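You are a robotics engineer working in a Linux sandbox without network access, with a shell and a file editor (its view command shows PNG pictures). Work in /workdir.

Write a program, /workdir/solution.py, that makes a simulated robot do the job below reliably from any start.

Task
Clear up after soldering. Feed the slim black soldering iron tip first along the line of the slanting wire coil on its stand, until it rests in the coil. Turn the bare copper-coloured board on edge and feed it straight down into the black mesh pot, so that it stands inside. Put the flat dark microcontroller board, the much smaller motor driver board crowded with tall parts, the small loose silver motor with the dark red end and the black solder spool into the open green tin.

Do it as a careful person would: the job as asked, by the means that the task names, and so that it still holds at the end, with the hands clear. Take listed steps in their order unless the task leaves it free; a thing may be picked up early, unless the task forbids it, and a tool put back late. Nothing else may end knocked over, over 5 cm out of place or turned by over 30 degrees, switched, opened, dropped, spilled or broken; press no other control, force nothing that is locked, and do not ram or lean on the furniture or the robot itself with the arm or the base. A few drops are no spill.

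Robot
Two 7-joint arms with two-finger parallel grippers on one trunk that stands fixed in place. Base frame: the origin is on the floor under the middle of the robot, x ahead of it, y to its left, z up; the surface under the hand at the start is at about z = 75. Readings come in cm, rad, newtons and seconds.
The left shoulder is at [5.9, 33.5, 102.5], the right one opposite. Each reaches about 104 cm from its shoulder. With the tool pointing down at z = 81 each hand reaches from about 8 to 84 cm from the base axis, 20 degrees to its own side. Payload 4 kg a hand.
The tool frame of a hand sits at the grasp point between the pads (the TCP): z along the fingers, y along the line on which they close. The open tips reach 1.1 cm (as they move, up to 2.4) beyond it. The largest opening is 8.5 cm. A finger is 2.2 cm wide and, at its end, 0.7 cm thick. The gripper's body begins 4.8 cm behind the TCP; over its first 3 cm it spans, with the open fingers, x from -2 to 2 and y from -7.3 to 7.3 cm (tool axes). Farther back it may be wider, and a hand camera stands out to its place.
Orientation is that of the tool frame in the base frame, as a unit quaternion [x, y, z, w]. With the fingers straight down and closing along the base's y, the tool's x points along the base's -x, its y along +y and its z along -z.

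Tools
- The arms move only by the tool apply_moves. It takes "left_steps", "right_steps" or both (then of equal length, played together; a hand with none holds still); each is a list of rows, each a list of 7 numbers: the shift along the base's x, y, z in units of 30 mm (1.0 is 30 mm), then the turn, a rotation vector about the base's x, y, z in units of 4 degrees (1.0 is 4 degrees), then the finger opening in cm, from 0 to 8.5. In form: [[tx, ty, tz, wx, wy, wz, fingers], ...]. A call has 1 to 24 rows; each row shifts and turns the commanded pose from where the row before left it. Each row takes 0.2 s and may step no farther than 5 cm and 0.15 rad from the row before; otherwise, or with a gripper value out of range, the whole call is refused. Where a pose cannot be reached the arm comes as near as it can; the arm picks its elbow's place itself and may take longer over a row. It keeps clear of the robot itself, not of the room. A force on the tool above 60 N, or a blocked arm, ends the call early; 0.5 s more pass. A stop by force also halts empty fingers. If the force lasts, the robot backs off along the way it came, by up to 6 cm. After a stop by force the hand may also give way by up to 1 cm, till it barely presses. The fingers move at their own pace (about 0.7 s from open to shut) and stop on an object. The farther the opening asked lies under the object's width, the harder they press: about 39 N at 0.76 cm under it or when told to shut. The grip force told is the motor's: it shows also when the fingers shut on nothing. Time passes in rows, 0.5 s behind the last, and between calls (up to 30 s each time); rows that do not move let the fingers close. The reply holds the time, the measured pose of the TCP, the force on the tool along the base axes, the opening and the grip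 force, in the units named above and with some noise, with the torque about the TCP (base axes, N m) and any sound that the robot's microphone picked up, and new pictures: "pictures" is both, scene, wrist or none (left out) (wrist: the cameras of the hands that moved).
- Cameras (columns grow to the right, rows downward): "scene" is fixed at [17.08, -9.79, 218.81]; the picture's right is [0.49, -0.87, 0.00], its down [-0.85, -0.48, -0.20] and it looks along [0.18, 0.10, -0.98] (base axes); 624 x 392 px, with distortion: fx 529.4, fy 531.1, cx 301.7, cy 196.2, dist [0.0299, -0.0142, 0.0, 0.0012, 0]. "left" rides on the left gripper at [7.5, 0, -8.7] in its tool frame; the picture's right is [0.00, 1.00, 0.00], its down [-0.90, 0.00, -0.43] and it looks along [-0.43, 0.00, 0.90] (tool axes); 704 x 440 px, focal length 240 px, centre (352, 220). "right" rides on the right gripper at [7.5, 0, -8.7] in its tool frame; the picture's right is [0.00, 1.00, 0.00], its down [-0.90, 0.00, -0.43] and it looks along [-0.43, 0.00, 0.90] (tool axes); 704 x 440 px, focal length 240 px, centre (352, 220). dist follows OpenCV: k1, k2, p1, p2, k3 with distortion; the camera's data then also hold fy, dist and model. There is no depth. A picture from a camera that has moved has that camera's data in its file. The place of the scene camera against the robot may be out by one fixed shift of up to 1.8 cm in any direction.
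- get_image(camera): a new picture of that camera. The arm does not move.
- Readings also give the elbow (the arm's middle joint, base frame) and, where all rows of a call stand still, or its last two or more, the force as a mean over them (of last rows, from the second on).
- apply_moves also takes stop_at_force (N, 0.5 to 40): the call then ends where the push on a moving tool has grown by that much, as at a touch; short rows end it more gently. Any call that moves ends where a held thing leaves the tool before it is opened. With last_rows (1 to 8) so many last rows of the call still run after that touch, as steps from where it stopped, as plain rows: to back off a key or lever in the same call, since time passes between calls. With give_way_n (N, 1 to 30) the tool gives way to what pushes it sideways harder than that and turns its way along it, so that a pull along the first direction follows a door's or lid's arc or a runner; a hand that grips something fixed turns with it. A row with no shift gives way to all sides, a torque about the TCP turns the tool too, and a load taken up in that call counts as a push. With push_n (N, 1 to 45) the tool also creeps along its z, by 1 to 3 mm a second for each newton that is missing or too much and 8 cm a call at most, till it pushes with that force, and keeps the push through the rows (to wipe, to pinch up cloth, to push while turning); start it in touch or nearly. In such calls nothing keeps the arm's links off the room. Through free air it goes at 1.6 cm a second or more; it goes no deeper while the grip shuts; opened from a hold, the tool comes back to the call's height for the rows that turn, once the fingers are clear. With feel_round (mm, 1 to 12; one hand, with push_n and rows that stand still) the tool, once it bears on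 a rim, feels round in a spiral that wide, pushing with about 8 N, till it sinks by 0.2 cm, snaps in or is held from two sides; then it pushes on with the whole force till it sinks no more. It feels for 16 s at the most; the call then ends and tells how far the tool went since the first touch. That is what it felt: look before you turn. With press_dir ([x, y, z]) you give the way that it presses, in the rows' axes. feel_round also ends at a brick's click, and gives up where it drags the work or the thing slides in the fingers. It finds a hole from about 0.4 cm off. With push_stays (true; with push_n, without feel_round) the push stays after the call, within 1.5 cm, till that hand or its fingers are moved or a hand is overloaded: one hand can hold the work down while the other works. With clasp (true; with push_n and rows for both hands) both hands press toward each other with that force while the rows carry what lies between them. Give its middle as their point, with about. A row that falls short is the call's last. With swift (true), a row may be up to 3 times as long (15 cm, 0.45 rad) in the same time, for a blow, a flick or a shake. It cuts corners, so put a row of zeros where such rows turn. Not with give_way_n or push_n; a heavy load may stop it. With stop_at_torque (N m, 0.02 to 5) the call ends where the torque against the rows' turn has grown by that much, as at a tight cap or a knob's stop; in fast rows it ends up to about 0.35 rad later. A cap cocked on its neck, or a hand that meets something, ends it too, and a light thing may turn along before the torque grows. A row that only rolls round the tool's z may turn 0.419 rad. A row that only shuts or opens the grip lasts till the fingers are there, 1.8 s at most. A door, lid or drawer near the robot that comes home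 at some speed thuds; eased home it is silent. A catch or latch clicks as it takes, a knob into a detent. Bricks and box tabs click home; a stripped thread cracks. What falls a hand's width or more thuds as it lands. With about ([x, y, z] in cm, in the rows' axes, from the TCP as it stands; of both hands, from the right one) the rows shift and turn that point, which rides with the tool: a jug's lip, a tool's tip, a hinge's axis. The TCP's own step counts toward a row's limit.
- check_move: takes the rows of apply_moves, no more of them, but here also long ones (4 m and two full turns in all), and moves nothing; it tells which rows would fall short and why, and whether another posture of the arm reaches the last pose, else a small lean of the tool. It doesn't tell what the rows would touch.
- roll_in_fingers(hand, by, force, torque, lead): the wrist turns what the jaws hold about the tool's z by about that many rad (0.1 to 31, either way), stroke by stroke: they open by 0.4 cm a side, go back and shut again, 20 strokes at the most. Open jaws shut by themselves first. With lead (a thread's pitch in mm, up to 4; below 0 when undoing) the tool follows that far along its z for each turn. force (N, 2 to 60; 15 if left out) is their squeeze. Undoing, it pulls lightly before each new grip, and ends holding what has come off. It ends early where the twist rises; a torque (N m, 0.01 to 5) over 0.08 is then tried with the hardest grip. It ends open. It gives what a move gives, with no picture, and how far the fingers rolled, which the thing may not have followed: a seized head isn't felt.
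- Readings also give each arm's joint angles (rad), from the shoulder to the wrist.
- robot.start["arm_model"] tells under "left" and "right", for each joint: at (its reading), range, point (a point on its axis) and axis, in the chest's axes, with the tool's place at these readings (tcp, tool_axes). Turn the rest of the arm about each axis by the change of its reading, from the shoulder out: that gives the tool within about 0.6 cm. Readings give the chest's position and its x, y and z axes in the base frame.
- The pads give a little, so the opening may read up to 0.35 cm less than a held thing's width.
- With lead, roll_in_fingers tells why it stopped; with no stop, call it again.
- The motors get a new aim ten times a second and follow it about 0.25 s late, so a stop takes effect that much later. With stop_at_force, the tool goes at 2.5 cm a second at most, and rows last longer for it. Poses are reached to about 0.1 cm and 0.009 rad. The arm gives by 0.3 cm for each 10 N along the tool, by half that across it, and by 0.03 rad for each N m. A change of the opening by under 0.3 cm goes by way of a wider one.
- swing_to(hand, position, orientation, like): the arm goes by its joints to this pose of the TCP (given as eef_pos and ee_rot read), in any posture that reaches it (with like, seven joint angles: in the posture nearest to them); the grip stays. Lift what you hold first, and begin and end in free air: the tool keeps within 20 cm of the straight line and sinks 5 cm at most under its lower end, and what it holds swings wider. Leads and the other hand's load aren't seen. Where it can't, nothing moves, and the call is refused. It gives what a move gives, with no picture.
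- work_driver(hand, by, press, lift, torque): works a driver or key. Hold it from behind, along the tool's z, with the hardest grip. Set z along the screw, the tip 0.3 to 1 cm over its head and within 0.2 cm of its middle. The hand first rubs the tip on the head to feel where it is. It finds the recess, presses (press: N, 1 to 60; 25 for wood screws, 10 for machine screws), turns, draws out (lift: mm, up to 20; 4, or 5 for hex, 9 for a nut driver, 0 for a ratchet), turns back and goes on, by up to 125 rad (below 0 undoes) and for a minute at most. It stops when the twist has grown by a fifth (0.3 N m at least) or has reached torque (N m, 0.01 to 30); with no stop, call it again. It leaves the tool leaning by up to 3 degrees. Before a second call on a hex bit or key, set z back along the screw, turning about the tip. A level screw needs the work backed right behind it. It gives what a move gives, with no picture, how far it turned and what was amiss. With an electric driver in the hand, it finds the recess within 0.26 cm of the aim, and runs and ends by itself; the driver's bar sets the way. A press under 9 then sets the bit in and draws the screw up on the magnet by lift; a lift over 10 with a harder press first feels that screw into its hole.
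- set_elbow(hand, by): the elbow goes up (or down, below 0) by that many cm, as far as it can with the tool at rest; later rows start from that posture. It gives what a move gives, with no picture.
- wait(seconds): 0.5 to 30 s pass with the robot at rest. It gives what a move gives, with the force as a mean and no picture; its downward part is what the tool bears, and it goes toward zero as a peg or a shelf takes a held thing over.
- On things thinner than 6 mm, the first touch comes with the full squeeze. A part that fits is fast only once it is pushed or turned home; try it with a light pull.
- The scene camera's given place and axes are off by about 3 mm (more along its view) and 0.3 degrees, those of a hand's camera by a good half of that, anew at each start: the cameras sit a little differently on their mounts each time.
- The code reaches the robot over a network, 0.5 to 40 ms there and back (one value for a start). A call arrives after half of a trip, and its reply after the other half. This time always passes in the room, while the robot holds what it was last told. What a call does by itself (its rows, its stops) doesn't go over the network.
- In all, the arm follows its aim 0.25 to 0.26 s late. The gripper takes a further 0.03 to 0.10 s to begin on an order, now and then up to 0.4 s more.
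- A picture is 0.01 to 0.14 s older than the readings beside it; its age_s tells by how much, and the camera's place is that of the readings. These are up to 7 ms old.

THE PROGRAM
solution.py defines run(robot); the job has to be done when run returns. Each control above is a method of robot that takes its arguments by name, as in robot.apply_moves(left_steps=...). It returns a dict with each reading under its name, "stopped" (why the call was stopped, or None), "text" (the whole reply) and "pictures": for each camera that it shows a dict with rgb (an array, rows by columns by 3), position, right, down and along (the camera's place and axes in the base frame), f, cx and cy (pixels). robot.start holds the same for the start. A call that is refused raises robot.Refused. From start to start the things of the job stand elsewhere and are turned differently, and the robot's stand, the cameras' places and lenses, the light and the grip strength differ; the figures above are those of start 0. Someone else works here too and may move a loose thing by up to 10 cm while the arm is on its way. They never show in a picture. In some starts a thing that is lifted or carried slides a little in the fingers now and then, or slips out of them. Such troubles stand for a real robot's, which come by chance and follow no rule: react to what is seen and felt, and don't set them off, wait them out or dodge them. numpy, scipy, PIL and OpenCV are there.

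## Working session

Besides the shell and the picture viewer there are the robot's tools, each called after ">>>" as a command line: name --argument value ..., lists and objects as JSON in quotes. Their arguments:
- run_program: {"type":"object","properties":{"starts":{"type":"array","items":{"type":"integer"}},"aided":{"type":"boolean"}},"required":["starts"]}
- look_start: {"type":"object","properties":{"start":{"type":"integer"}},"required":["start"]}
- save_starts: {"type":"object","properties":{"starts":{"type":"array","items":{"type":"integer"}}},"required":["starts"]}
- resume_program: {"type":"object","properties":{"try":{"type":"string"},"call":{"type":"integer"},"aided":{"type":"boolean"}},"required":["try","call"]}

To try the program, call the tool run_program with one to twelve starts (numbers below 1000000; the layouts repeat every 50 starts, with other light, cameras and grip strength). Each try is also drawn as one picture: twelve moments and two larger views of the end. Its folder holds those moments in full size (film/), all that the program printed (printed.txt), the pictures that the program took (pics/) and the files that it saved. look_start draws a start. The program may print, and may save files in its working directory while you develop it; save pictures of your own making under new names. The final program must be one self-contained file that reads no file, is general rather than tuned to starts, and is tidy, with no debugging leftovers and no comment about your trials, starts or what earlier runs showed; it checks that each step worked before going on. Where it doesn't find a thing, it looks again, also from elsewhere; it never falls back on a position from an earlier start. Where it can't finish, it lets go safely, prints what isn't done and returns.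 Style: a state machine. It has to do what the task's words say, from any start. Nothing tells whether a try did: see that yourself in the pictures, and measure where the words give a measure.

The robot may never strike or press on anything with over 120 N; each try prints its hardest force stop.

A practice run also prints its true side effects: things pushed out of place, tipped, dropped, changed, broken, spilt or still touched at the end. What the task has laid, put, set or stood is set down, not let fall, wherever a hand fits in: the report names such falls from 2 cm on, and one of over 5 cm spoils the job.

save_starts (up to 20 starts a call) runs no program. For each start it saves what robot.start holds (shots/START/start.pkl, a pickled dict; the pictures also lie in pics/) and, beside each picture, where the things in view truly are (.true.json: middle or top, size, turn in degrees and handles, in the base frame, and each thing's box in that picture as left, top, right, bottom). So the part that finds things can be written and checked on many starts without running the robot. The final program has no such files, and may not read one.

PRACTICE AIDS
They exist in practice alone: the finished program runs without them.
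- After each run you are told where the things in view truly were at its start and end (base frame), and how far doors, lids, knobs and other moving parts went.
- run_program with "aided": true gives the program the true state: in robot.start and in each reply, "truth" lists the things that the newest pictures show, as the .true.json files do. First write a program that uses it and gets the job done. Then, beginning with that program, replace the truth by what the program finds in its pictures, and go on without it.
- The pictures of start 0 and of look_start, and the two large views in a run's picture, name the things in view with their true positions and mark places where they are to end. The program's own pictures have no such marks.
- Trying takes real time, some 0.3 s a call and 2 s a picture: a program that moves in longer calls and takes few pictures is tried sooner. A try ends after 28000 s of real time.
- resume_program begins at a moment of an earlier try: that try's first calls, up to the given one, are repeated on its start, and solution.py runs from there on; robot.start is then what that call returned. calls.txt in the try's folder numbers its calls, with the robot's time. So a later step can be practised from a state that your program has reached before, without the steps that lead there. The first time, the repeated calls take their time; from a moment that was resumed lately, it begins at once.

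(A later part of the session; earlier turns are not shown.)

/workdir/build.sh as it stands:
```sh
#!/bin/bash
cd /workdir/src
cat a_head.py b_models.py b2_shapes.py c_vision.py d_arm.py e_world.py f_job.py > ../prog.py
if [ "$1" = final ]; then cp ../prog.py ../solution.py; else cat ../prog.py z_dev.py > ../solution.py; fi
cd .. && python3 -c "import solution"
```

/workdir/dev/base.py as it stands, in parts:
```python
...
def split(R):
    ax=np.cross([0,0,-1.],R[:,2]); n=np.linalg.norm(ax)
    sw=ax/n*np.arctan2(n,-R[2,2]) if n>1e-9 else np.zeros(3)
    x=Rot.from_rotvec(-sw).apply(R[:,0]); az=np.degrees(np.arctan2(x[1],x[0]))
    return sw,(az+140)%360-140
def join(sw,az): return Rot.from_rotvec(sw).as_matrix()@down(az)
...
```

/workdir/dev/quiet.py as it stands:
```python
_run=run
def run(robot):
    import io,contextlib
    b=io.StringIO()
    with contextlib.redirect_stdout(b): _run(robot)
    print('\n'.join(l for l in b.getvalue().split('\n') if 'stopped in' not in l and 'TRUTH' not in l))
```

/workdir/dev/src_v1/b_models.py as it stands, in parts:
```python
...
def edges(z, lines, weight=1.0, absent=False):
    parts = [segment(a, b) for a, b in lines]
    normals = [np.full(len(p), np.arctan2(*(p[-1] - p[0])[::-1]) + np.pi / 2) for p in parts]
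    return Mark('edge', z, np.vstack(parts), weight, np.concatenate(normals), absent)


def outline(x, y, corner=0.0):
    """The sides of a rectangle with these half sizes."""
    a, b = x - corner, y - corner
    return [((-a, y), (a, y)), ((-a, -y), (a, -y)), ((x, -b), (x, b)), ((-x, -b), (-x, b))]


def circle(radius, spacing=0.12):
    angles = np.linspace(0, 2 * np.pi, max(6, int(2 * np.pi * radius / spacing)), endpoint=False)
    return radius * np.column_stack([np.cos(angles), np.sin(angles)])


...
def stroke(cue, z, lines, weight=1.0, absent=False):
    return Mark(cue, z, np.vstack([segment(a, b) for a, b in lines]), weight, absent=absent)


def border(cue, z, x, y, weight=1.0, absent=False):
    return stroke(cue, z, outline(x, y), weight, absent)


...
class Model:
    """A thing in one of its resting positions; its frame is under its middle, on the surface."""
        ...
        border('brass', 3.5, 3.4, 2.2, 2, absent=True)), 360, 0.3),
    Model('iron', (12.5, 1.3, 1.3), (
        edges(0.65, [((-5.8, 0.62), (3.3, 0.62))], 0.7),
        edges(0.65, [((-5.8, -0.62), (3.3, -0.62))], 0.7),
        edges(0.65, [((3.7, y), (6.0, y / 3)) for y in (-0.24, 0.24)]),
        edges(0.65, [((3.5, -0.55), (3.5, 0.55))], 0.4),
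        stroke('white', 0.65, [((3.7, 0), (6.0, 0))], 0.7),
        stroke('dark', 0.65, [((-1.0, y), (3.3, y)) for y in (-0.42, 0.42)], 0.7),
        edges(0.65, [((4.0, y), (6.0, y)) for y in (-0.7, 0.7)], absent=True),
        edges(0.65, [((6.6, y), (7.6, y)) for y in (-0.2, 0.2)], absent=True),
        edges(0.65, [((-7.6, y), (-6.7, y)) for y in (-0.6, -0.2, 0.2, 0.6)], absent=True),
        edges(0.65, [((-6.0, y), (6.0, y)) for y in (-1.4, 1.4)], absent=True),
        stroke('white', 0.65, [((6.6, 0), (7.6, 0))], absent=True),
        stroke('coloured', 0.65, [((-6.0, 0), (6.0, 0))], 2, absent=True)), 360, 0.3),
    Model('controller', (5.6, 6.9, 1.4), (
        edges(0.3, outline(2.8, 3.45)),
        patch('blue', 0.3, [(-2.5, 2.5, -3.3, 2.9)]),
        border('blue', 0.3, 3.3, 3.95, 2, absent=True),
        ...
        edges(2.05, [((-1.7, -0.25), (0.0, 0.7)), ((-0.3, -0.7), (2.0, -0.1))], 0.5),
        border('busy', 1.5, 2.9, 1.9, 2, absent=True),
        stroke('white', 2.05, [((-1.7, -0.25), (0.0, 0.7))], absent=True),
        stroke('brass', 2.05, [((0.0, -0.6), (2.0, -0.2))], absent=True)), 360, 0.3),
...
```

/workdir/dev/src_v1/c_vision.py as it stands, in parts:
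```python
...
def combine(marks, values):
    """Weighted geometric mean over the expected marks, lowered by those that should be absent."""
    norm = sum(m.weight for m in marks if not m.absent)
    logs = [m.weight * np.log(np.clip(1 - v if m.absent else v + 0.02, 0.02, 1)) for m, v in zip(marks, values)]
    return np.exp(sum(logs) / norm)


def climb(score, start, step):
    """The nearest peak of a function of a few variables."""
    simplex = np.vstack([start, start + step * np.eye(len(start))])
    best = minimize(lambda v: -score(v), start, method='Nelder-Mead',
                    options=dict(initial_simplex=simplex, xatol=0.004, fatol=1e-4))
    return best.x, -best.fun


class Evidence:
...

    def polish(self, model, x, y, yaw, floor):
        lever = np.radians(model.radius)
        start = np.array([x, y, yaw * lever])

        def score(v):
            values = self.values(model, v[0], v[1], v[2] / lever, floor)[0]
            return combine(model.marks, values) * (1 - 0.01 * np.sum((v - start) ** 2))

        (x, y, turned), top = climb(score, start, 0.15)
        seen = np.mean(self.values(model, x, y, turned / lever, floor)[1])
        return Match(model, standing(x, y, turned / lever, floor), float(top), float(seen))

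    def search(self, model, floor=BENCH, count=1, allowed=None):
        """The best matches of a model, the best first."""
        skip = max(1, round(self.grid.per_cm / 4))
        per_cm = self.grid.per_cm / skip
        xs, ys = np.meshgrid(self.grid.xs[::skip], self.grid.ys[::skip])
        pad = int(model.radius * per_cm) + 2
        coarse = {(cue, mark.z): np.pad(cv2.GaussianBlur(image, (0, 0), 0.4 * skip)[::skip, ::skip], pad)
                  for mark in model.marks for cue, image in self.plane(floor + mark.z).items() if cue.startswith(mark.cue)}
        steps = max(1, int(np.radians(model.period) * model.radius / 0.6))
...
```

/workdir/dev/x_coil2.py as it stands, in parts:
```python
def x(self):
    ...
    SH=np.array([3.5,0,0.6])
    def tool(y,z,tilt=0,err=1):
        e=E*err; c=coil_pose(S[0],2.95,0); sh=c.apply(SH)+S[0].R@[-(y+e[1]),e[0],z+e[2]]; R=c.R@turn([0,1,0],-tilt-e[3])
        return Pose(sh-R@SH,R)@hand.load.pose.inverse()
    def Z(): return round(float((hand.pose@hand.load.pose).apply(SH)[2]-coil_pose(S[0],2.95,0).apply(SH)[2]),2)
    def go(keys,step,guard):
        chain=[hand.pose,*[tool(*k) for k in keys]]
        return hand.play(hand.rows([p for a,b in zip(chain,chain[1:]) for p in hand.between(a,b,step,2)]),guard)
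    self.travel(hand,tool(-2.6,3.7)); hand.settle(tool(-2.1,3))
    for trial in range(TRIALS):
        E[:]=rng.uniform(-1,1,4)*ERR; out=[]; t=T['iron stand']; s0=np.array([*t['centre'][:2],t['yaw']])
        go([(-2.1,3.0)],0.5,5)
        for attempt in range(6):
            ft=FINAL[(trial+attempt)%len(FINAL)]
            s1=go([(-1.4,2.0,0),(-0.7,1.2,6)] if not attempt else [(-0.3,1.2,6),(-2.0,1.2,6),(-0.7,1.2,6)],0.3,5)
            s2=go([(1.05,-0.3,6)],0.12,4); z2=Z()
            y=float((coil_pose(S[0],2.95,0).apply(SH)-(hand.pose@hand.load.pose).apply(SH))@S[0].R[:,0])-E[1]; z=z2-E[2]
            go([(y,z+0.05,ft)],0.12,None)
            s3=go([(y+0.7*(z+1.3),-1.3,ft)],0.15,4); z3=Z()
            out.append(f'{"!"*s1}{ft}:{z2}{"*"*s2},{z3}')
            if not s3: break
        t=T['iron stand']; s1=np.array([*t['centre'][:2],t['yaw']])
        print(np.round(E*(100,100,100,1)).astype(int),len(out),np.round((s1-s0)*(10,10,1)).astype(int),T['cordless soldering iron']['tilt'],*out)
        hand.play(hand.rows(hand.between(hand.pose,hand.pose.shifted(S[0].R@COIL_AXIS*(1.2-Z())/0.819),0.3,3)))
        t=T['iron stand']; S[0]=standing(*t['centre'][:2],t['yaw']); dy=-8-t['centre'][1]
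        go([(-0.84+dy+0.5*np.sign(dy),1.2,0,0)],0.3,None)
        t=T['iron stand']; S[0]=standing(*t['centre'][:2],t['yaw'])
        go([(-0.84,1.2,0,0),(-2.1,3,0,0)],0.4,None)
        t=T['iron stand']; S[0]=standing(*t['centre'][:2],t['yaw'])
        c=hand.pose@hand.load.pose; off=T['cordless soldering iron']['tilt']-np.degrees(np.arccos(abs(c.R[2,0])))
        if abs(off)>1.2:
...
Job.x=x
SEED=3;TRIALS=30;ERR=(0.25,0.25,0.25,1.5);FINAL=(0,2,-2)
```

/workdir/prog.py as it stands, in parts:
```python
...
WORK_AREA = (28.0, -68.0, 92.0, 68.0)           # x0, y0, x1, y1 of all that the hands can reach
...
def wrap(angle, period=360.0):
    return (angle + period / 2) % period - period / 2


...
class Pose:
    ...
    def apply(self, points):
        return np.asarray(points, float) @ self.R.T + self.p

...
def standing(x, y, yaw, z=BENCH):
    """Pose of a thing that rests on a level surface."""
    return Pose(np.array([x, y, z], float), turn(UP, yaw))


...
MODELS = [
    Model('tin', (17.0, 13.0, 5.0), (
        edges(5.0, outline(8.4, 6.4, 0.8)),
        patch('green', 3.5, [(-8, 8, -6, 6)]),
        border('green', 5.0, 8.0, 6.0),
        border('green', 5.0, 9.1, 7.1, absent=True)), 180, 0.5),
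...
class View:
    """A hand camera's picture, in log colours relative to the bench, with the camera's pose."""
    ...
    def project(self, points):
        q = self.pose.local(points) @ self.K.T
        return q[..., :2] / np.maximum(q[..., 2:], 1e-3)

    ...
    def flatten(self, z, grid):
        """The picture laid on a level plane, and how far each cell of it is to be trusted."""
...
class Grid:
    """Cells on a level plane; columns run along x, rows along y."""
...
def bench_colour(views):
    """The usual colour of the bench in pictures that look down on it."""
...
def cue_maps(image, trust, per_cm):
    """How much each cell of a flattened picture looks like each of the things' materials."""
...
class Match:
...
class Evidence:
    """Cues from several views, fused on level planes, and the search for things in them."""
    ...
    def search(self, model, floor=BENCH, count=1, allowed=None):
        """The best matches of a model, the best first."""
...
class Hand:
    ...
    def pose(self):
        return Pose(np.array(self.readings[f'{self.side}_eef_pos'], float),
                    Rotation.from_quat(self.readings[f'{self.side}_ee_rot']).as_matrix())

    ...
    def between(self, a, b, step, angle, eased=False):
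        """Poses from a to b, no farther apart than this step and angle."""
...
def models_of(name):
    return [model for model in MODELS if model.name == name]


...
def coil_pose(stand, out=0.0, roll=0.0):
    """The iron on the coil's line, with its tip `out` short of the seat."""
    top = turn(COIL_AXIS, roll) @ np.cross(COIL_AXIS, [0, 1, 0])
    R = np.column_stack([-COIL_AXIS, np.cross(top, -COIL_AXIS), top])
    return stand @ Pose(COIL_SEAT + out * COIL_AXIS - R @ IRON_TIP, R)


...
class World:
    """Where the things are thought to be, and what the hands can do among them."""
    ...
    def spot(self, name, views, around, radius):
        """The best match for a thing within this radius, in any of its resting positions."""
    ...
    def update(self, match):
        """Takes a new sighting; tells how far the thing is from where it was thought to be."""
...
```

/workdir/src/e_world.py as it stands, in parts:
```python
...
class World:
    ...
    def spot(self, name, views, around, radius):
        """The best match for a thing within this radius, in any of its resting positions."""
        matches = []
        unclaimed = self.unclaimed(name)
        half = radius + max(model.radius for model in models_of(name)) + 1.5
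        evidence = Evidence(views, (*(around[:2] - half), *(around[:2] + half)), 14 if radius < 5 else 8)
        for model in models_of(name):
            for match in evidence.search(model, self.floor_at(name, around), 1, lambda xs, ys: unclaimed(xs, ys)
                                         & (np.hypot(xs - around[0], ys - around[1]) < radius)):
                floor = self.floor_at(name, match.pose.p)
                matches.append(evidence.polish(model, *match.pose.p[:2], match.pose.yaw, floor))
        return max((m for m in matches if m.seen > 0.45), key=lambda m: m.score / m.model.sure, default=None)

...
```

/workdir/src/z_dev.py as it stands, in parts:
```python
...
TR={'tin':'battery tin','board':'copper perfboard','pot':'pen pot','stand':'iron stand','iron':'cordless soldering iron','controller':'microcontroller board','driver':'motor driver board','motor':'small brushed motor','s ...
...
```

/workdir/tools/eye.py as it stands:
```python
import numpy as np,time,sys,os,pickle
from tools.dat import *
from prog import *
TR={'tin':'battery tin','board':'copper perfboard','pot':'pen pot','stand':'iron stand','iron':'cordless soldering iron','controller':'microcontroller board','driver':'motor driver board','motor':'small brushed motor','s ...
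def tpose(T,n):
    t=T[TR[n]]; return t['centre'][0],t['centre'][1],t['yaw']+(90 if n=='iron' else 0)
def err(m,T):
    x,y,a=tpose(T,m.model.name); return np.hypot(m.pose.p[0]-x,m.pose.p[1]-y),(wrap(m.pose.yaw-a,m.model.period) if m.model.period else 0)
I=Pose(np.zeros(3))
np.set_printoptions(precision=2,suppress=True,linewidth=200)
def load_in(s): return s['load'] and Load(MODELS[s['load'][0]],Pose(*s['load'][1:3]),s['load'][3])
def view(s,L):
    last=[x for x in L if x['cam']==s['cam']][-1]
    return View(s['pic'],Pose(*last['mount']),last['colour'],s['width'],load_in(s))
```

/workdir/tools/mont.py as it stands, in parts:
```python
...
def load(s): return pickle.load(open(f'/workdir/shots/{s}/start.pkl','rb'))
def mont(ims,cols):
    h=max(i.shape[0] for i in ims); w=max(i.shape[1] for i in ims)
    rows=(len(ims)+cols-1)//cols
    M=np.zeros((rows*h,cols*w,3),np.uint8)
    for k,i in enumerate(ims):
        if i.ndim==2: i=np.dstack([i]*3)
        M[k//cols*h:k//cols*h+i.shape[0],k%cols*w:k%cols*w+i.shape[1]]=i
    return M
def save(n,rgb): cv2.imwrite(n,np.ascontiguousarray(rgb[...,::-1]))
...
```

```bash
cd /workdir; python3 - <<'EOF'
s=open('dev/x_coil2.py').read()
s=s.replace("def tool(y,z,tilt=0,err=1):","def tool(y,z,tilt=0,err=1,a=0):").replace("e[0],z+e[2]]","e[0]+a,z+e[2]]")
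i=s.index("            ft=FINAL"); j=s.index("            if not s3: break")
s=s[:i]+'''            ft=2.2; tl=TILT[trial%len(TILT)]; a=(0,0.15,-0.15)[attempt%3]; dy=(6-tl)*0.055
            s1=go([(-1.4,2.0,2),(-0.7+dy,1.2,tl)] if not attempt else [(-0.3,1.2,tl),(-2.1+dy,1.2,tl),(-0.7+dy,1.2,tl,1,a)],0.3,5)
            s2=go([(0.7+dy,0.1,tl,1,a),(1.3+dy,-0.8,tl,1,a)],0.12,3); z2=Z()
            y=float((coil_pose(S[0],2.95,0).apply(SH)-(hand.pose@hand.load.pose).apply(SH))@S[0].R[:,0])-E[1]; z=z2-E[2]
            s3=go([(y-0.07,z+0.1,tl,1,a),(y-0.07,z+0.1,ft,1,a),(y+0.75*(z+1.3),-1.3,ft,1,a)],0.15,4); z3=Z()
            out.append(f'{"!"*s1}{z2}{"*"*s2},{z3}')
'''+s[j:]
s=s.replace("print(np.round(E*","print(tl,np.round(E*").replace("SEED=3;TRIALS=30;ERR=(0.25,0.25,0.25,1.5);FINAL=(0,2,-2)","SEED=4;TRIALS=30;ERR=(0.25,0.25,0.25,1.2);TILT=(7,9)")
open('dev/x_coil2.py','w').write(s)
EOF
python3 -m tools.res runs/015_start2 127 x dev/x_coil2.py dev/quiet.py
```

```text
resume runs/015_start2 127 x
```

>>> resume_program --try "015_start2" --call 127 --aided true

```text
start 2: the program ran to its end; ended at 847 s after 249 calls; force stops 0; side effects: soldering iron is still touched; picture: runs/025_start2/film.png
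truly, at the start (base frame, cm): cordless soldering iron middle [38.8, -8.8, 75.6], turned -90.0 degrees; iron stand coil top [57.0, -6.0, 76.2], turned -90.0 degrees; copper perfboard middle [52.7, -24.1, 75.1], turned -108.0 degrees; pen pot top [39.1, -47.6, 75.4], turned 168.0 degrees; microcontroller board middle [46.4, -0.7, 75.7], turned -123.0 degrees; battery tin top [46.8, 22.3, 75.4], turned 130.0 degrees; motor driver board middle [56.8, 3.8, 76.4], turned 168.0 degrees; small brushed motor middle [40.3, 49.3, 76.2], turned -19.0 degrees; solder spool middle [53.5, 52.3, 76.7], turned -167.0 degrees; iron stand middle [57.0, -8.0, 78.2], turned -90.0 degrees; battery tin middle [46.8, 22.3, 77.5], turned 130.0 degrees; anticlockwise propeller middle [63.9, 58.5, 98.0], turned -90.0 degrees; front left motor middle [63.9, 58.5, 94.8], turned to 0.0 degrees (shut 0.0, open 360.0); data cable middle [67.6, -16.2, 75.3]; clockwise propeller middle [84.1, 33.4, 98.0], turned -90.0 degrees; pen pot middle [39.1, -47.6, 79.9], turned 168.0 degrees
truly, at the end (base frame, cm): cordless soldering iron middle [55.7, -13.3, 86.8], turned 9.0 degrees; iron stand coil top [57.1, -5.9, 76.2], turned -100.0 degrees; copper perfboard middle [52.7, -24.1, 75.1], turned -108.0 degrees; pen pot top [39.1, -47.6, 75.4], turned 168.0 degrees; microcontroller board middle [46.4, -0.7, 75.7], turned -123.0 degrees; motor driver board middle [56.8, 3.8, 76.4], turned 168.0 degrees; small brushed motor middle [40.3, 49.3, 76.2], turned -19.0 degrees; solder spool middle [53.5, 52.3, 76.7], turned -167.0 degrees; iron power switch middle [54.5, -15.1, 89.0], slid to 0.0 (shut 0.0, open 0.6); iron stand middle [56.7, -7.9, 78.2], turned -100.0 degrees; data cable middle [67.6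, -16.2, 75.3]; usb plug middle [72.3, -11.2, 75.4], turned 17.0 degrees; pen pot middle [39.1, -47.6, 79.9], turned 168.0 degrees; round data plug middle [74.2, 8.2, 77.1], turned -14.0 degrees; battery pack middle [85.0, -24.5, 76.4], turned -26.0 degrees; roll gimbal middle [82.8, 12.5, 79.8], turned to -0.0 degrees (shut 0.0, open 24.0)
truly, parts that move: front left motor turns from 0 (shut) to 360 (open) degrees: 0 at the start, 0 to 0 on the way, 0 at the end; roll gimbal turns from 0 (shut) to 24 (open) degrees: -0 at the start, -0 to -0 on the way, -0 at the end; iron power switch slides from 0 (shut) to 6 (open) mm: 0 at the start, 0 to 0 on the way, 0 at the end
   [128] fingers left 0.00 w1.15 g31.4 F[0.2, 0.5, 0.1] p[37.36 -8.67 80.62] z[ 0.17  0.   -0.99] az1
7 [22  1 24 -1] 1 [1 8 0] 36 -0.37,-1.24
9 [ 5 -6 15 -1] 1 [1 8 0] 36 -0.33*,-1.14
7 [19  2 20  0] 1 [1 9 1] 37 -0.35*,-1.18
9 [-3 14 24  0] 1 [0 9 0] 37 -0.36*,-1.07
7 [ 23  21 -16   0] 2 [ 4  9 -1] 38 -0.07*,-0.08 -0.37*,-1.49
9 [10 22  8 -1] 1 [1 8 0] 36 -0.36*,-1.22
7 [0 0 0 1] 1 [0 7 0] 38 -0.32*,-1.37
9 [ -8 -14   1   0] 1 [-2  4 -1] 37 -0.34*,-1.38
7 [ 22   4 -12   1] 1 [2 6 0] 38 -0.36*,-1.44
9 [ 0  9 -1 -1] 1 [0 8 0] 37 -0.11*,-1.36
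7 [ 10  14 -15   0] 1 [1 8 0] 37 -0.34*,-1.49
9 [ -7 -16 -14   1] 1 [-2  3  0] 39 -0.32*,-1.47
7 [19 -6 12 -1] 1 [2 9 0] 36 -0.37,-1.39
9 [21  2 16 -1] 1 [2 7 0] 37 -0.36*,-1.08
7 [-6 -8 24  0] 3 [-2  8 -2] 37 -0.05*,-0.12 0.02*,-0.13 -0.37,-1.25
9 [ 0 23 20  0] 1 [ 0 10  0] 37 -0.33*,-1.18
7 [-10  15 -20   0] 2 [ 1  8 -1] 37 -0.05*,-0.36 -0.08*,-1.59
9 [ 19  21 -13  -1] 1 [3 8 0] 36 -0.36*,-1.53
7 [ 14   6 -13   0] 1 [2 7 0] 37 -0.36*,-1.52
9 [-21  10   1   0] 1 [-1  7 -1] 38 -0.02*,-1.34
7 [-21   7  -6   0] 1 [-1  9 -1] 37 -0.35*,-1.38
9 [-8  7  3  0] 1 [0 7 1] 38 -0.34*,-1.34
7 [-22 -14 -21   0] 5 [ 0  5 -1] 37 -0.03*,-0.12 0.0*,-0.1 -0.36*,-0.34 -0.11*,-0.07 -0.37*,-1.58
9 [ -1 -19   8   0] 1 [ 1  5 -1] 37 -0.32*,-1.23
7 [ 0  5 22  0] 2 [ 2 10  0] 38 -0.05*,-0.08 -0.05*,-0.9
9 [-20 -18  10   0] 1 [-1  4 -1] 37 -0.37*,-1.23
7 [13  1 -6  1] 1 [ 2  8 -1] 38 -0.2*,-1.27
9 [-16 -11 -10   0] 2 [1 4 0] 37 -0.02*,-0.06 -0.36*,-1.49
7 [20 16 16  0] 1 [4 9 1] 38 -0.35*,-1.05
9 [-25 -11   0   1] 1 [-2  6  0] 38 -0.34*,-1.45
stand [56.7, -7.9, 78.2] -100.0
END copper perfboard [52.7, -24.1, 75.1] -108.0 0
END cordless soldering iron [55.7, -13.3, 86.8] 9.0 35
setbacks {} done 0
```

```bash
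cd /workdir; python3 -c "
from tools.eye import *
ims=[]
def crop(s,L,p,z,half=4.5,pc=28):
    v=view(s,L); g=Grid(p[0]-half,p[1]-half,p[0]+half,p[1]+half,pc); im,tr=v.flatten(z,g)
    if tr[len(tr)//2,len(tr)//2]<0.3: return None
    return np.clip((im+0.9)*75,0,255).astype(np.uint8)
for r in ('014_start2','014_start9','014_start21','014_start33'):
    L=log(r); c=[]
    for s in L:
        t=s['truth'].get(TR['driver'])
        if not t: continue
        d=np.linalg.norm(np.array(s['pic']['position'])-t['centre'])
        c.append((d,s))
    c.sort(key=lambda x:x[0]); k=0
    for d,s in c:
        im=crop(s,L,s['truth'][TR['driver']]['centre'],76.5)
        if im is not None and k<4: ims.append(tag(im,f'{r[4:]} {d:.0f}')); k+=1
L=log('015_start0')
for i in (138,139,140,141): 
    im=crop(L[i],L,(81,-37.6),76.5)
    if im is not None: ims.append(im)
save('v/a.png',mont(ims,5))
import json
P=[]
for s in range(40):
    T={}
    for c in ('scene','left','right'):
        for x in json.load(open(f'shots/{s}/pics/000_{c}.true.json'))['things']:
            if 'centre' in x: T[x['name']]=x['centre']
    if TR['tin'] in T: P.append({k:T.get(v) for k,v in TR.items()})
for k in TR:
    a=np.array([p[k][:2] for p in P if p[k]]); print(k,len(a),a.min(0),a.max(0))
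"
```

```text
Traceback (most recent call last):
  File "<string>", line 17, in <module>
    im=crop(s,L,s['truth'][TR['driver']]['centre'],76.5)
  File "<string>", line 5, in crop
    v=view(s,L); g=Grid(p[0]-half,p[1]-half,p[0]+half,p[1]+half,pc); im,tr=v.flatten(z,g)
  File "/workdir/tools/eye.py", line 14, in view
    return View(s['pic'],Pose(*last['mount']),last['colour'],s['width'],load_in(s))
                               ~~~~^^^^^^^^^
KeyError: 'mount'
```

View /workdir/v/a.png

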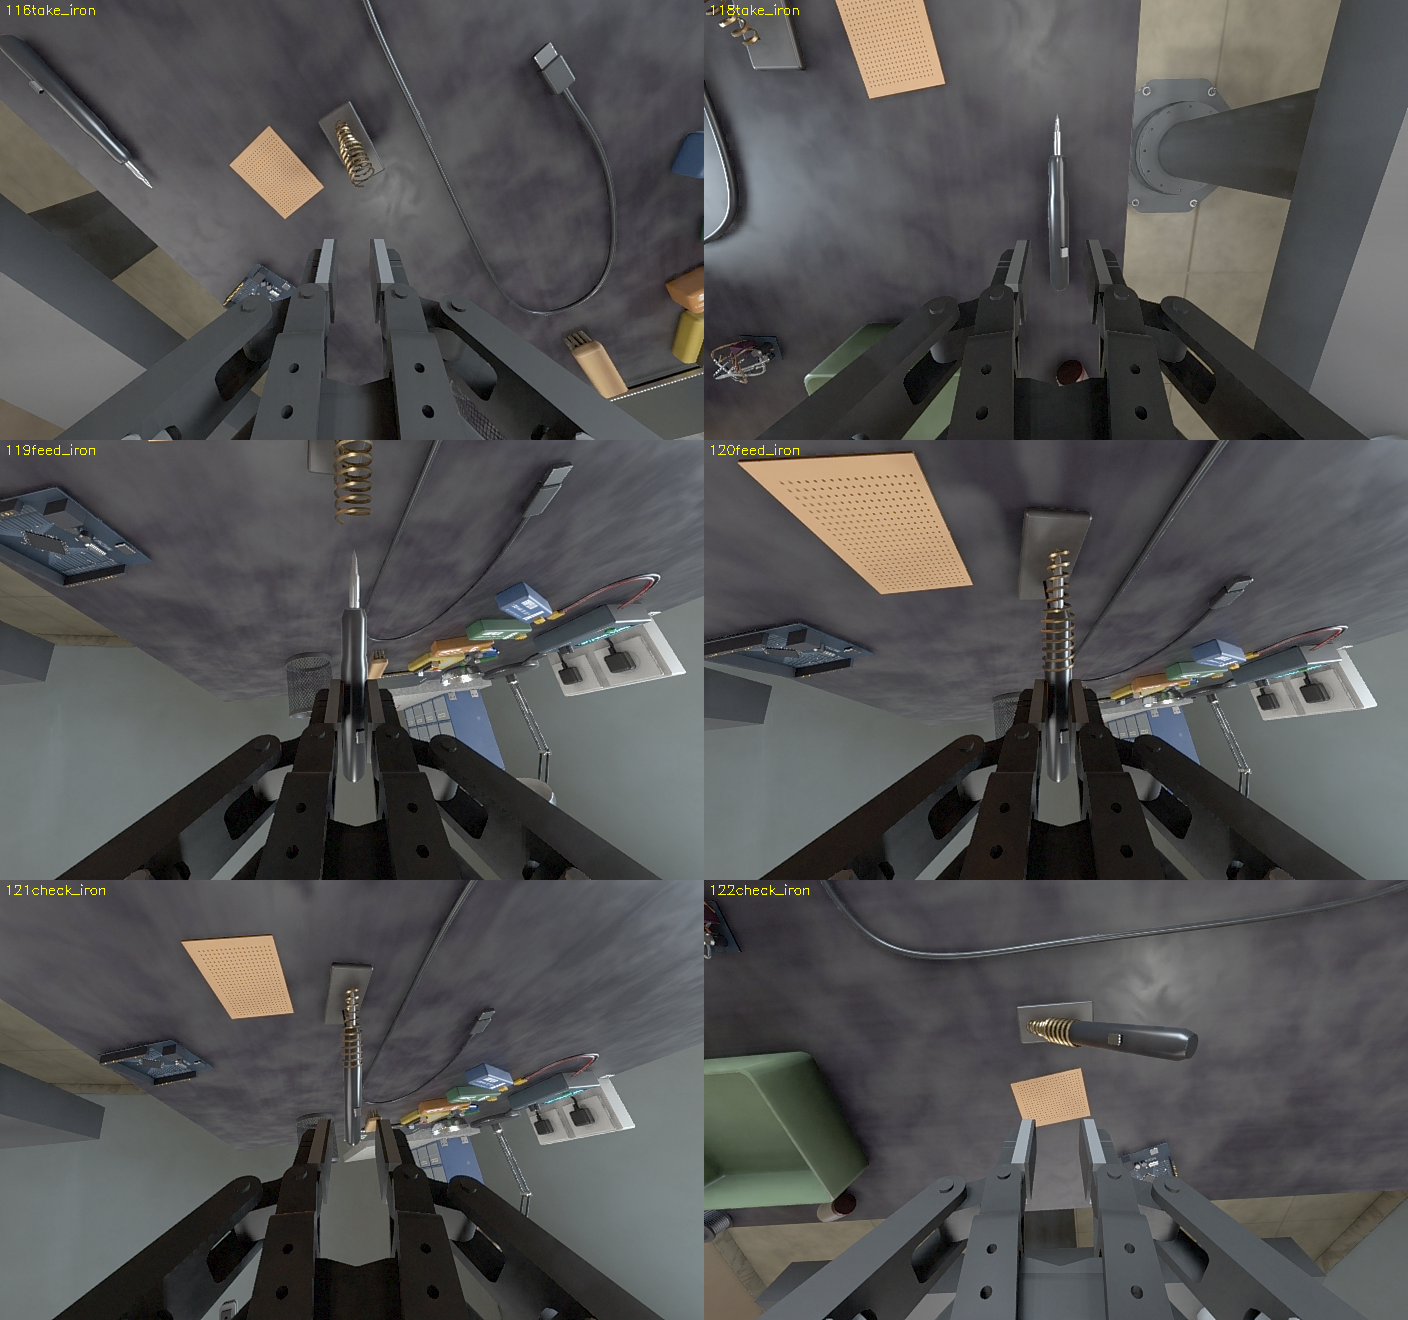

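```bash
cd /workdir; python3 -c "
from tools.eye import *
L=log('014_start2'); print(len(L),L[0].keys(),[s.get('tag') for s in L][::3]); 
"; cat tools/e3.py | head -40
```

```text
46 dict_keys(['tag', 'cam', 'pic', 'truth', 'rd']) ['survey', 'survey', 'survey', 'survey', 'survey', 'survey', 'survey', 'survey', 'survey', 'survey', 'iron stand', 'copper perfboard', 'battery tin', 'microcontroller board', 'small brushed motor', 'solder spool']
from tools.eye import *
def draw(C,T=None,ppc=6):
    im=np.zeros((80*ppc,150*ppc,3),np.uint8)
    for p in C[np.argsort(C[:,2])]:
        c=cv2.applyColorMap(np.uint8([[np.clip((p[2]-75)/28*255,0,255)]]),cv2.COLORMAP_TURBO)[0,0][::-1]
        cv2.circle(im,(int((75-p[1])*ppc),int((105-p[0])*ppc)),2,tuple(int(x) for x in c),-1)
    for n in TR if T else []:
        x,y,_=tpose(T,n); cv2.putText(im,n[:3],(int((75-y)*ppc),int((105-x)*ppc)),0,0.35,(255,255,255))
    for x in range(30,105,10): cv2.putText(im,str(x),(0,int((105-x)*ppc)),0,0.35,(255,255,0))
    for y in range(-60,75,20): cv2.putText(im,str(y),(int((75-y)*ppc),80*ppc-3),0,0.35,(255,255,0))
    return im
if __name__=='__main__':
    ims=[]
    for r in sys.argv[1:]:
        L,T,V=prep(r); t0=time.time(); C=stereo_points([v for v,s in zip(V,L) if s['tag']=='survey']); print(len(C),time.time()-t0); ims.append(draw(C,T))
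    save('v/a.png',mont(ims,2))
```

```bash
cd /workdir; cat >> tools/eye.py <<'EOF'
_log=log
def log(run):
    L=_log(run)
    if 'mount' not in L[0]:
        for cam in ('left','right'):
            M=[s for s in L if s['cam']==cam]
            for s in M: s['width']=float(np.clip(s['rd'][cam+'_grip_width'],0,8.5)); s['load']=None; s['mount']=(np.zeros(3),np.eye(3))
            col=bench_colour([View(s['pic'],I,np.full(3,40.),s['width']) for s in M if s['tag']=='survey'])
            for s in M: s['colour']=col
    return L
EOF
cat > tools/g1.py <<'EOF'
from tools.eye import *
ims=[]
def crop(s,L,p,z,yaw=0,half=4,pc=28):
    v=view(s,L); g=Grid(p[0]-half,p[1]-half,p[0]+half,p[1]+half,pc); im,tr=v.flatten(z,g)
    if tr[len(tr)//2,len(tr)//2]<0.3: return None
    im=np.clip((im+0.9)*75,0,255).astype(np.uint8)
    return cv2.warpAffine(im,cv2.getRotationMatrix2D((half*pc,half*pc),yaw,1),im.shape[:2])
for r in ('014_start2','014_start9','014_start21','014_start33'):
    L=log(r); c=[]
    for s in L:
        t=s['truth'].get(TR['driver']) if isinstance(s['truth'],dict) else None
        if not t: continue
        d=np.linalg.norm(np.array(s['pic']['position'])-t['centre'])
        c.append((d,s))
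    c.sort(key=lambda x:x[0]); k=0
    for d,s in c:
        t=s['truth'][TR['driver']]; im=crop(s,L,t['centre'],76.5,t['yaw'])
        if im is not None and k<3: ims.append(tag(im,f'{r[4:]} {d:.0f}')); k+=1
L=log('015_start0')
for i in (138,139,140): 
    im=crop(L[i],L,(81,-37.6),76.5)
    if im is not None: ims.append(im)
save('v/a.png',mont(ims,5))
import json
P=[]
for s in range(40):
    T={}
    for c in ('scene','left','right'):
        for x in json.load(open(f'shots/{s}/pics/000_{c}.true.json'))['things']:
            if 'centre' in x: T[x['name']]=x['centre']
    if TR['tin'] in T: P.append({k:T.get(v) for k,v in TR.items()})
for k in TR:
    a=np.array([p[k][:2] for p in P if p[k]]); print(k,len(a),a.min(0),a.max(0))
EOF
python3 -m tools.g1
```

```text
tin 40 [43.1 11. ] [64.9 41.6]
board 40 [ 38.6 -41.7] [67.2  1.6]
pot 31 [ 39.1 -52.4] [ 68.2 -14.7]
stand 39 [ 57. -13.] [67. -3.]
iron 40 [ 38.8 -13.8] [48.8 -3.8]
controller 40 [ 38.  -18.4] [74.1 26.9]
driver 40 [ 42.8 -22.5] [74.5 22.5]
motor 40 [37.7 13.7] [69.6 57. ]
spool 40 [37.3 20.6] [77.4 57.9]
```

View /workdir/v/a.png

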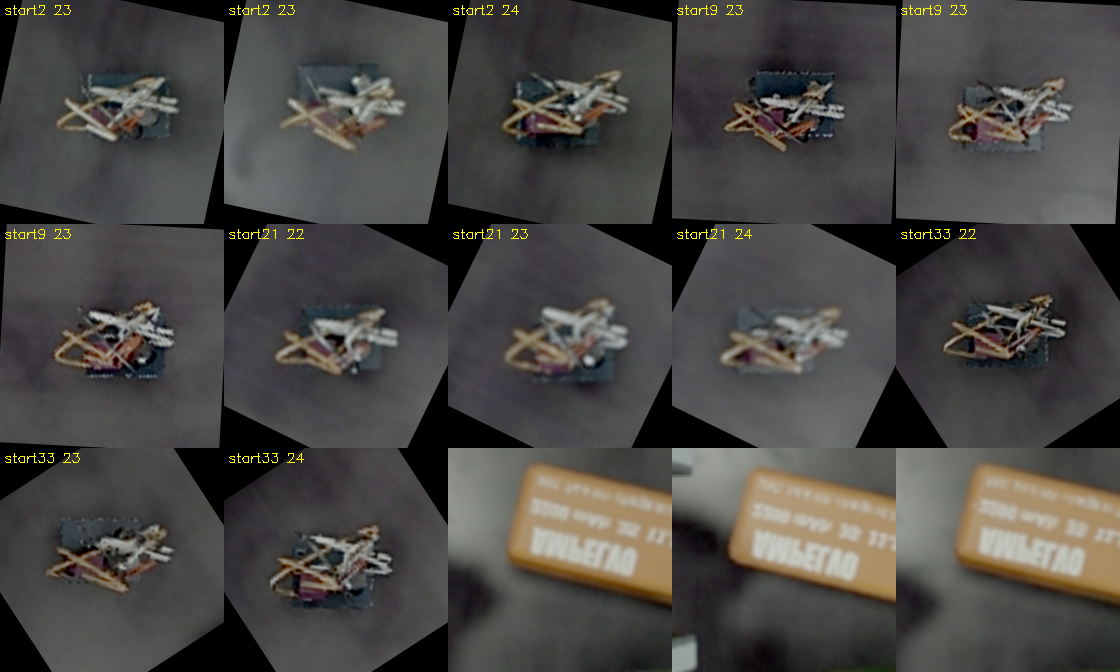

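```bash
cd /workdir; cat > tools/g2.py <<'EOF'
# survey scores: python3 -m tools.g2 names runs
from tools.eye import *
names=sys.argv[1].split(',')
for r in sys.argv[2:]:
    L=log(r); S=[s for s in L if s['tag']=='survey'][:32]; T={}
    for s in S: T.update(s['truth'])
    E=Evidence([view(s,L) for s in S],WORK_AREA,6); o=r+' '
    for n in names:
        for mod in models_of(n):
            ms=E.search(mod,count=4); t=[m for m in ms if err(m,T)[0]<1.5]; f=[m for m in ms if err(m,T)[0]>=1.5]
            o+=f"| {n} "+(f"{t[0].score:.2f} e{err(t[0],T)[0]:.2f},{err(t[0],T)[1]:.0f}" if t else 'MISS')+(f" F{f[0].score:.2f}@{f[0].pose.p[0]:.0f},{f[0].pose.p[1]:.0f} " if f else '')
    print(o)
EOF
cat > tools/g3.py <<'EOF'
# close-up errors: python3 -m tools.g3 name runs [-v]
from tools.eye import *
n=sys.argv[1]; R=[]; ims=[]
for r in [a for a in sys.argv[2:] if a[0]!='-']:
    L=log(r); o=[]
    for i,s in enumerate(L):
        t=s['truth'].get(TR[n])
        if not t or s['load'] or t['centre'][2]>79.95 or (n=='iron' and t['centre'][2]>76): continue
        v=view(s,L); c=np.array(t['centre']); u=v.project(c); d=np.linalg.norm(v.pose.p-c)
        if d>27 or not(150<u[0]<554 and 50<u[1]<260) or (v.pose.p[2]-c[2])/d<0.75: continue
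        w=World()
        if n!='tin' and TR['tin'] in s['truth']: w.things['tin']=Match(MODELS[0],standing(*tpose(s['truth'],'tin')),1)
        m=w.spot(n,[v],c,2.5)
        if not m: continue
        e,a=err(m,s['truth']); al=(m.pose.p-c)@m.pose.R
        fl=abs(a)>90; a=wrap(a,180); R.append((m.score,e,a,fl,*al[:2]))
        if e>0.3 or abs(a)>(2 if n=='iron' else 5) or m.score<m.model.sure or (fl and (n!='iron' or np.cos(np.radians(m.pose.yaw))<0)): o.append(f'{i}:{m.score:.2f},{e:.2f},{a:.0f}{"F"*int(fl)}')
    print(r,' '.join(o))
R=np.array(R,float); print(len(R),'score',np.percentile(R[:,0],(0,10,50,90)),'err',np.percentile(R[:,1],(50,90,100)),'yaw',np.percentile(abs(R[:,2]),(50,90,100)),'bias',np.median(R[:,4:],0))
EOF
A="014_start2 014_start9 014_start21 014_start33 015_start0 015_start2"; (python3 -m tools.g3 iron $A &  python3 -m tools.g3 driver $A; wait)
```

```text
014_start2 38:0.70,0.43,-7 39:0.60,0.26,6 41:0.60,0.36,3
014_start9 40:0.78,0.23,5
014_start21 28:0.68,0.29,10 41:0.64,0.34,-4
014_start33 38:0.73,0.22,-5 40:0.71,0.40,-0
015_start0 
015_start2 37:0.73,0.15,-9 40:0.38,0.82,48 41:0.72,0.25,-8 68:0.71,0.22,-7 77:0.71,0.24,-8 86:0.26,1.19,-59 87:0.73,0.23,-7 95:0.73,0.25,-8 104:0.72,0.19,-7 132:0.67,0.35,-10
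29 score [0.26 0.6  0.72 0.76] err [0.25 0.41 1.19] yaw [ 5.12  9.69 59.26] bias [ 0.07 -0.09]
014_start2 29:0.41,0.67,3F
014_start9 28:0.47,0.52,-5F 38:0.45,0.39,2F
014_start21 
014_start33 28:0.51,0.40,-6F
015_start0 61:0.50,0.26,-2 63:0.42,0.45,1 117:0.65,0.06,-0F
015_start2 61:0.52,0.14,-1F 64:0.67,0.32,-3 65:0.50,0.11,-1F 66:0.67,0.36,-3 70:0.65,0.39,-3 71:0.67,0.34,-3 72:0.66,0.34,-3 74:0.67,0.28,-3 75:0.52,0.13,-1F 81:0.52,0.15,-1F 83:0.51,0.11,-1F 84:0.68,0.35,-3 85:0.66,0.28,-3 90:0.50,0.12,-1F 92:0.68,0.34,-3 93:0.67,0.28,-3 97:0.67,0.34,-3 98:0.65,0.36,-3 99:0.48,0.20,-1F 100:0.67,0.35,-3 101:0.52,0.11,-1F 106:0.67,0.34,-3 107:0.48,0.29,-1F 109:0.65,0.31,-3 110:0.67,0.32,-3 111:0.70,0.36,-3 112:0.67,0.35,-3 119:0.56,0.50,-4 120:0.50,0.43,-3F 121:0.56,0.39,-3 123:0.57,0.37,-3 124:0.57,0.38,-3 131:0.51,0.16,-3
84 score [0.41 0.5  0.65 0.77] err [0.21 0.38 0.67] yaw [1.11 3.07 6.34] bias [-0.02  0.  ]
```

```bash
cd /workdir; cat > tools/g4.py <<'EOF'
from tools.eye import *
ims=[]
for r,ii in (('015_start2',(61,64,119,45,46)),('015_start0',(63,43,117,118)),('014_start9',(28,38)),('014_start33',(28,))):
    L=log(r)
    for i in ii:
        s=L[i]; x,y,a=tpose(s['truth'],'iron'); v=view(s,L); pc=24; g=Grid(x-9,y-9,x+9,y+9,pc); im,tr=v.flatten(75.65,g); c=cue_maps(im,tr,pc)
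        if np.cos(np.radians(a))<0: a+=180
        M=cv2.getRotationMatrix2D((9*pc,9*pc),a,1); f=lambda z:cv2.warpAffine(np.uint8(np.clip(z,0,255)),M,z.shape[1::-1])[7*pc:11*pc]
        ims+=[tag(f((im+0.9)*75*(0.6+0.4*(tr[...,None]>0))),f'{r[4:]} {i}'),f(np.dstack([c['white'],np.hypot(c['edge'],c['edge45']),c['dark']*0.6])*255)]
save('v/a.png',mont(ims,4))
EOF
python3 -m tools.g4
```

```text
(no output)
```

View /workdir/v/a.png

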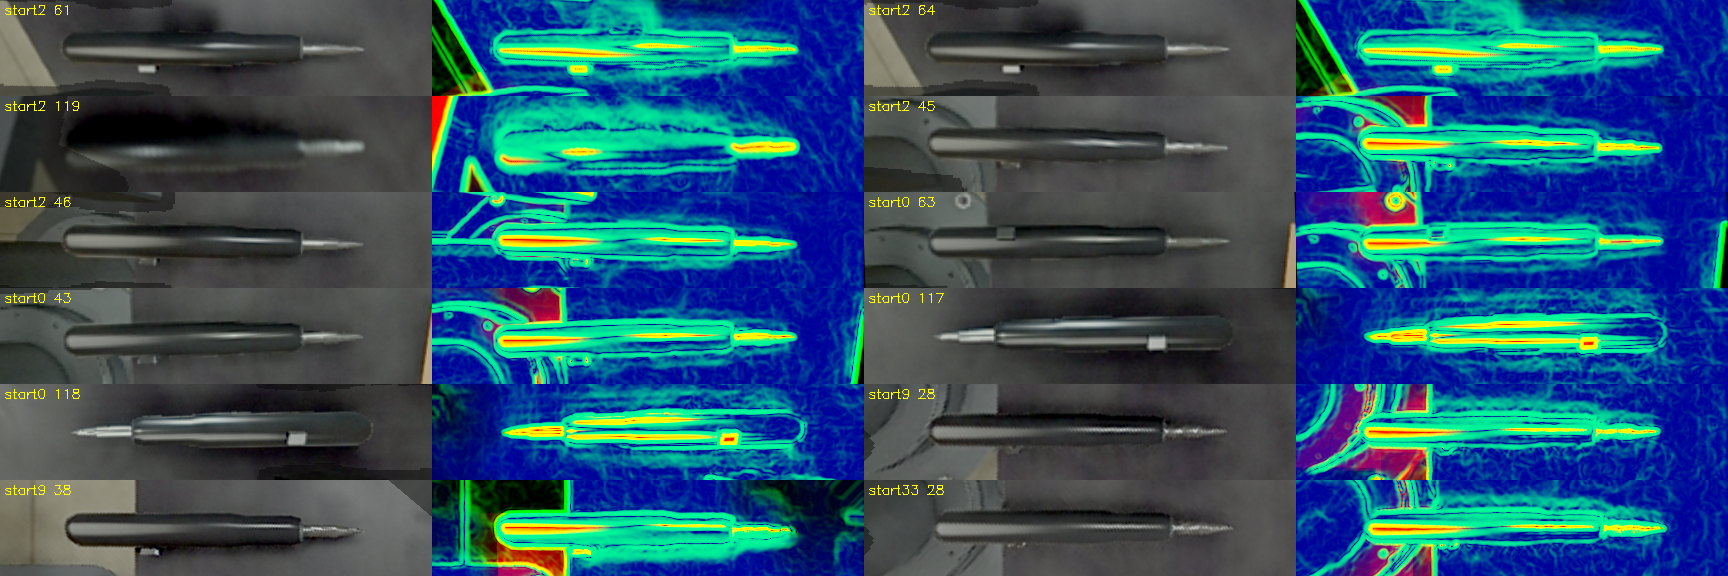

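```bash
cd /workdir; python3 - <<'EOF'
from tools.ed import *
between('b_models.py',"    Model('iron'","    Model('controller'","""    Model('iron', (12.5, 1.3, 1.3), (
        edges(0.65, [((-5.8, 0.6), (-0.5, 0.66)), ((0.8, 0.52), (3.3, 0.52))], 0.7),
        edges(0.65, [((-5.8, -0.6), (-0.5, -0.66)), ((0.8, -0.52), (3.3, -0.52))], 0.7),
        edges(0.65, [((3.8, y), (6.0, y / 3)) for y in (-0.2, 0.2)]),
        edges(0.65, [((3.55, -0.5), (3.55, 0.5))], 0.5),
        edges(0.65, [((-6.25, -0.3), (-6.25, 0.3))], 0.3),
        stroke('white', 0.65, [((3.7, 0), (6.0, 0))], 0.7),
        stroke('dark', 0.65, [((-1.0, y), (3.3, y)) for y in (-0.36, 0.36)], 0.7),
        edges(0.65, [((4.0, y), (6.0, y)) for y in (-0.65, 0.65)], absent=True),
        edges(0.65, [((6.6, y), (7.6, y)) for y in (-0.2, 0.2)], absent=True),
        edges(0.65, [((-7.6, y), (-6.7, y)) for y in (-0.6, -0.2, 0.2, 0.6)], absent=True),
        edges(0.65, [((-6.0, y), (6.0, y)) for y in (-1.4, 1.4)], absent=True),
        stroke('white', 0.65, [((6.6, 0), (7.6, 0))], absent=True),
        stroke('busy', 0.65, [((4.2, y), (6.0, y)) for y in (-0.65, 0.65)], 2, absent=True),
        stroke('coloured', 0.65, [((-6.0, 0), (6.0, 0))], 2, absent=True)), 360, 0.3),
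""")
sub('b_models.py',"""        border('busy', 1.5, 2.9, 1.9, 2, absent=True),
""","""        edges(0.15, outline(1.45, 1.15), 0.7),
        border('dark', 0.15, 1.3, 1.0, 0.7),
        border('busy', 1.5, 2.9, 1.9, 2, absent=True),
        border('copper', 1.5, 2.9, 1.9, 3, absent=True),
""")
between('c_vision.py',"    def polish(self","    def search(",'''    def polish(self, model, x, y, yaw, floor, thorough=False):
        """The best match near this pose; a thorough search also tries the poses round it and the thing turned about."""
        lever = np.radians(model.radius)
        start = np.array([x, y, yaw * lever])

        def score(v):
            values = self.values(model, v[0], v[1], v[2] / lever, floor)[0]
            return combine(model.marks, values) * (1 - 0.01 * np.sum((v - start)[:2] ** 2))

        starts = [start]
        for about in np.arange(0, model.period, 180) if thorough else ():
            nearby = start + (0, 0, about * lever) + 0.35 * (np.array(list(np.ndindex(3, 3, 3))) - 1)
            starts += sorted(nearby, key=score)[-2:]
        (x, y, turned), top = max((climb(score, v, 0.15) for v in starts), key=lambda peak: peak[1])
        seen = np.mean(self.values(model, x, y, turned / lever, floor)[1])
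        return Match(model, standing(x, y, turned / lever, floor), float(top), float(seen))

''')
sub('e_world.py',"evidence.polish(model, *match.pose.p[:2], match.pose.yaw, floor))","evidence.polish(model, *match.pose.p[:2], match.pose.yaw, floor, thorough=True))")
EOF
./build.sh
cat > tools/g5.py <<'EOF'
# mean template of the driver in its own frame
from tools.eye import *
acc={}
for r in ('014_start2','014_start9','014_start21','014_start33','015_start2'):
    L=log(r)
    for s in L:
        t=s['truth'].get(TR['driver'])
        if not t: continue
        v=view(s,L); c=np.array(t['centre']); u=v.project(c); d=np.linalg.norm(v.pose.p-c)
        if d>26 or not(150<u[0]<554 and 50<u[1]<260) or (v.pose.p[2]-c[2])/d<0.8: continue
        for z in (0.15,0.6,1.05,1.5,2.05,2.5):
            pc=30; g=Grid(c[0]-4,c[1]-4,c[0]+4,c[1]+4,pc); im,tr=v.flatten(75+z,g)
            acc.setdefault(z,[]).append(cv2.warpAffine(im,cv2.getRotationMatrix2D((4*pc,4*pc),t['yaw'],1),im.shape[:2])[45:195,15:225])
ims=[]
for z,a in acc.items():
    im=cv2.resize(np.uint8(np.clip((np.mean(a,0)+0.7)*100,0,255)),None,fx=2,fy=2)
    for x in range(-3,4):
        for y in range(-2,3): cv2.circle(im,(210+60*x,150+60*y),1,(0,255,0),-1)
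    ims.append(tag(im,str(z)))
save('v/a.png',mont(ims,3))
EOF
A="014_start2 014_start9 014_start21 014_start33 015_start0 015_start2"; (python3 -m tools.g3 iron $A & python3 -m tools.g5; wait)
```

```text
014_start2 
014_start9 
014_start21 39:0.56,0.32,0
014_start33 
015_start0 117:0.60,0.06,-1F 118:0.62,0.07,-1F
015_start2 57:0.51,0.44,2 67:0.44,0.45,2 76:0.47,0.38,2 86:0.44,0.39,2 94:0.44,0.45,2 103:0.43,0.42,1 111:0.64,0.15,2 119:0.47,0.03,3 120:0.31,0.62,-2F 121:0.39,0.43,-4 123:0.41,0.47,-4 124:0.40,0.31,-1 131:0.37,0.55,-2
84 score [0.31 0.45 0.62 0.69] err [0.1  0.39 0.62] yaw [0.81 1.74 4.17] bias [-0.06 -0.03]
```

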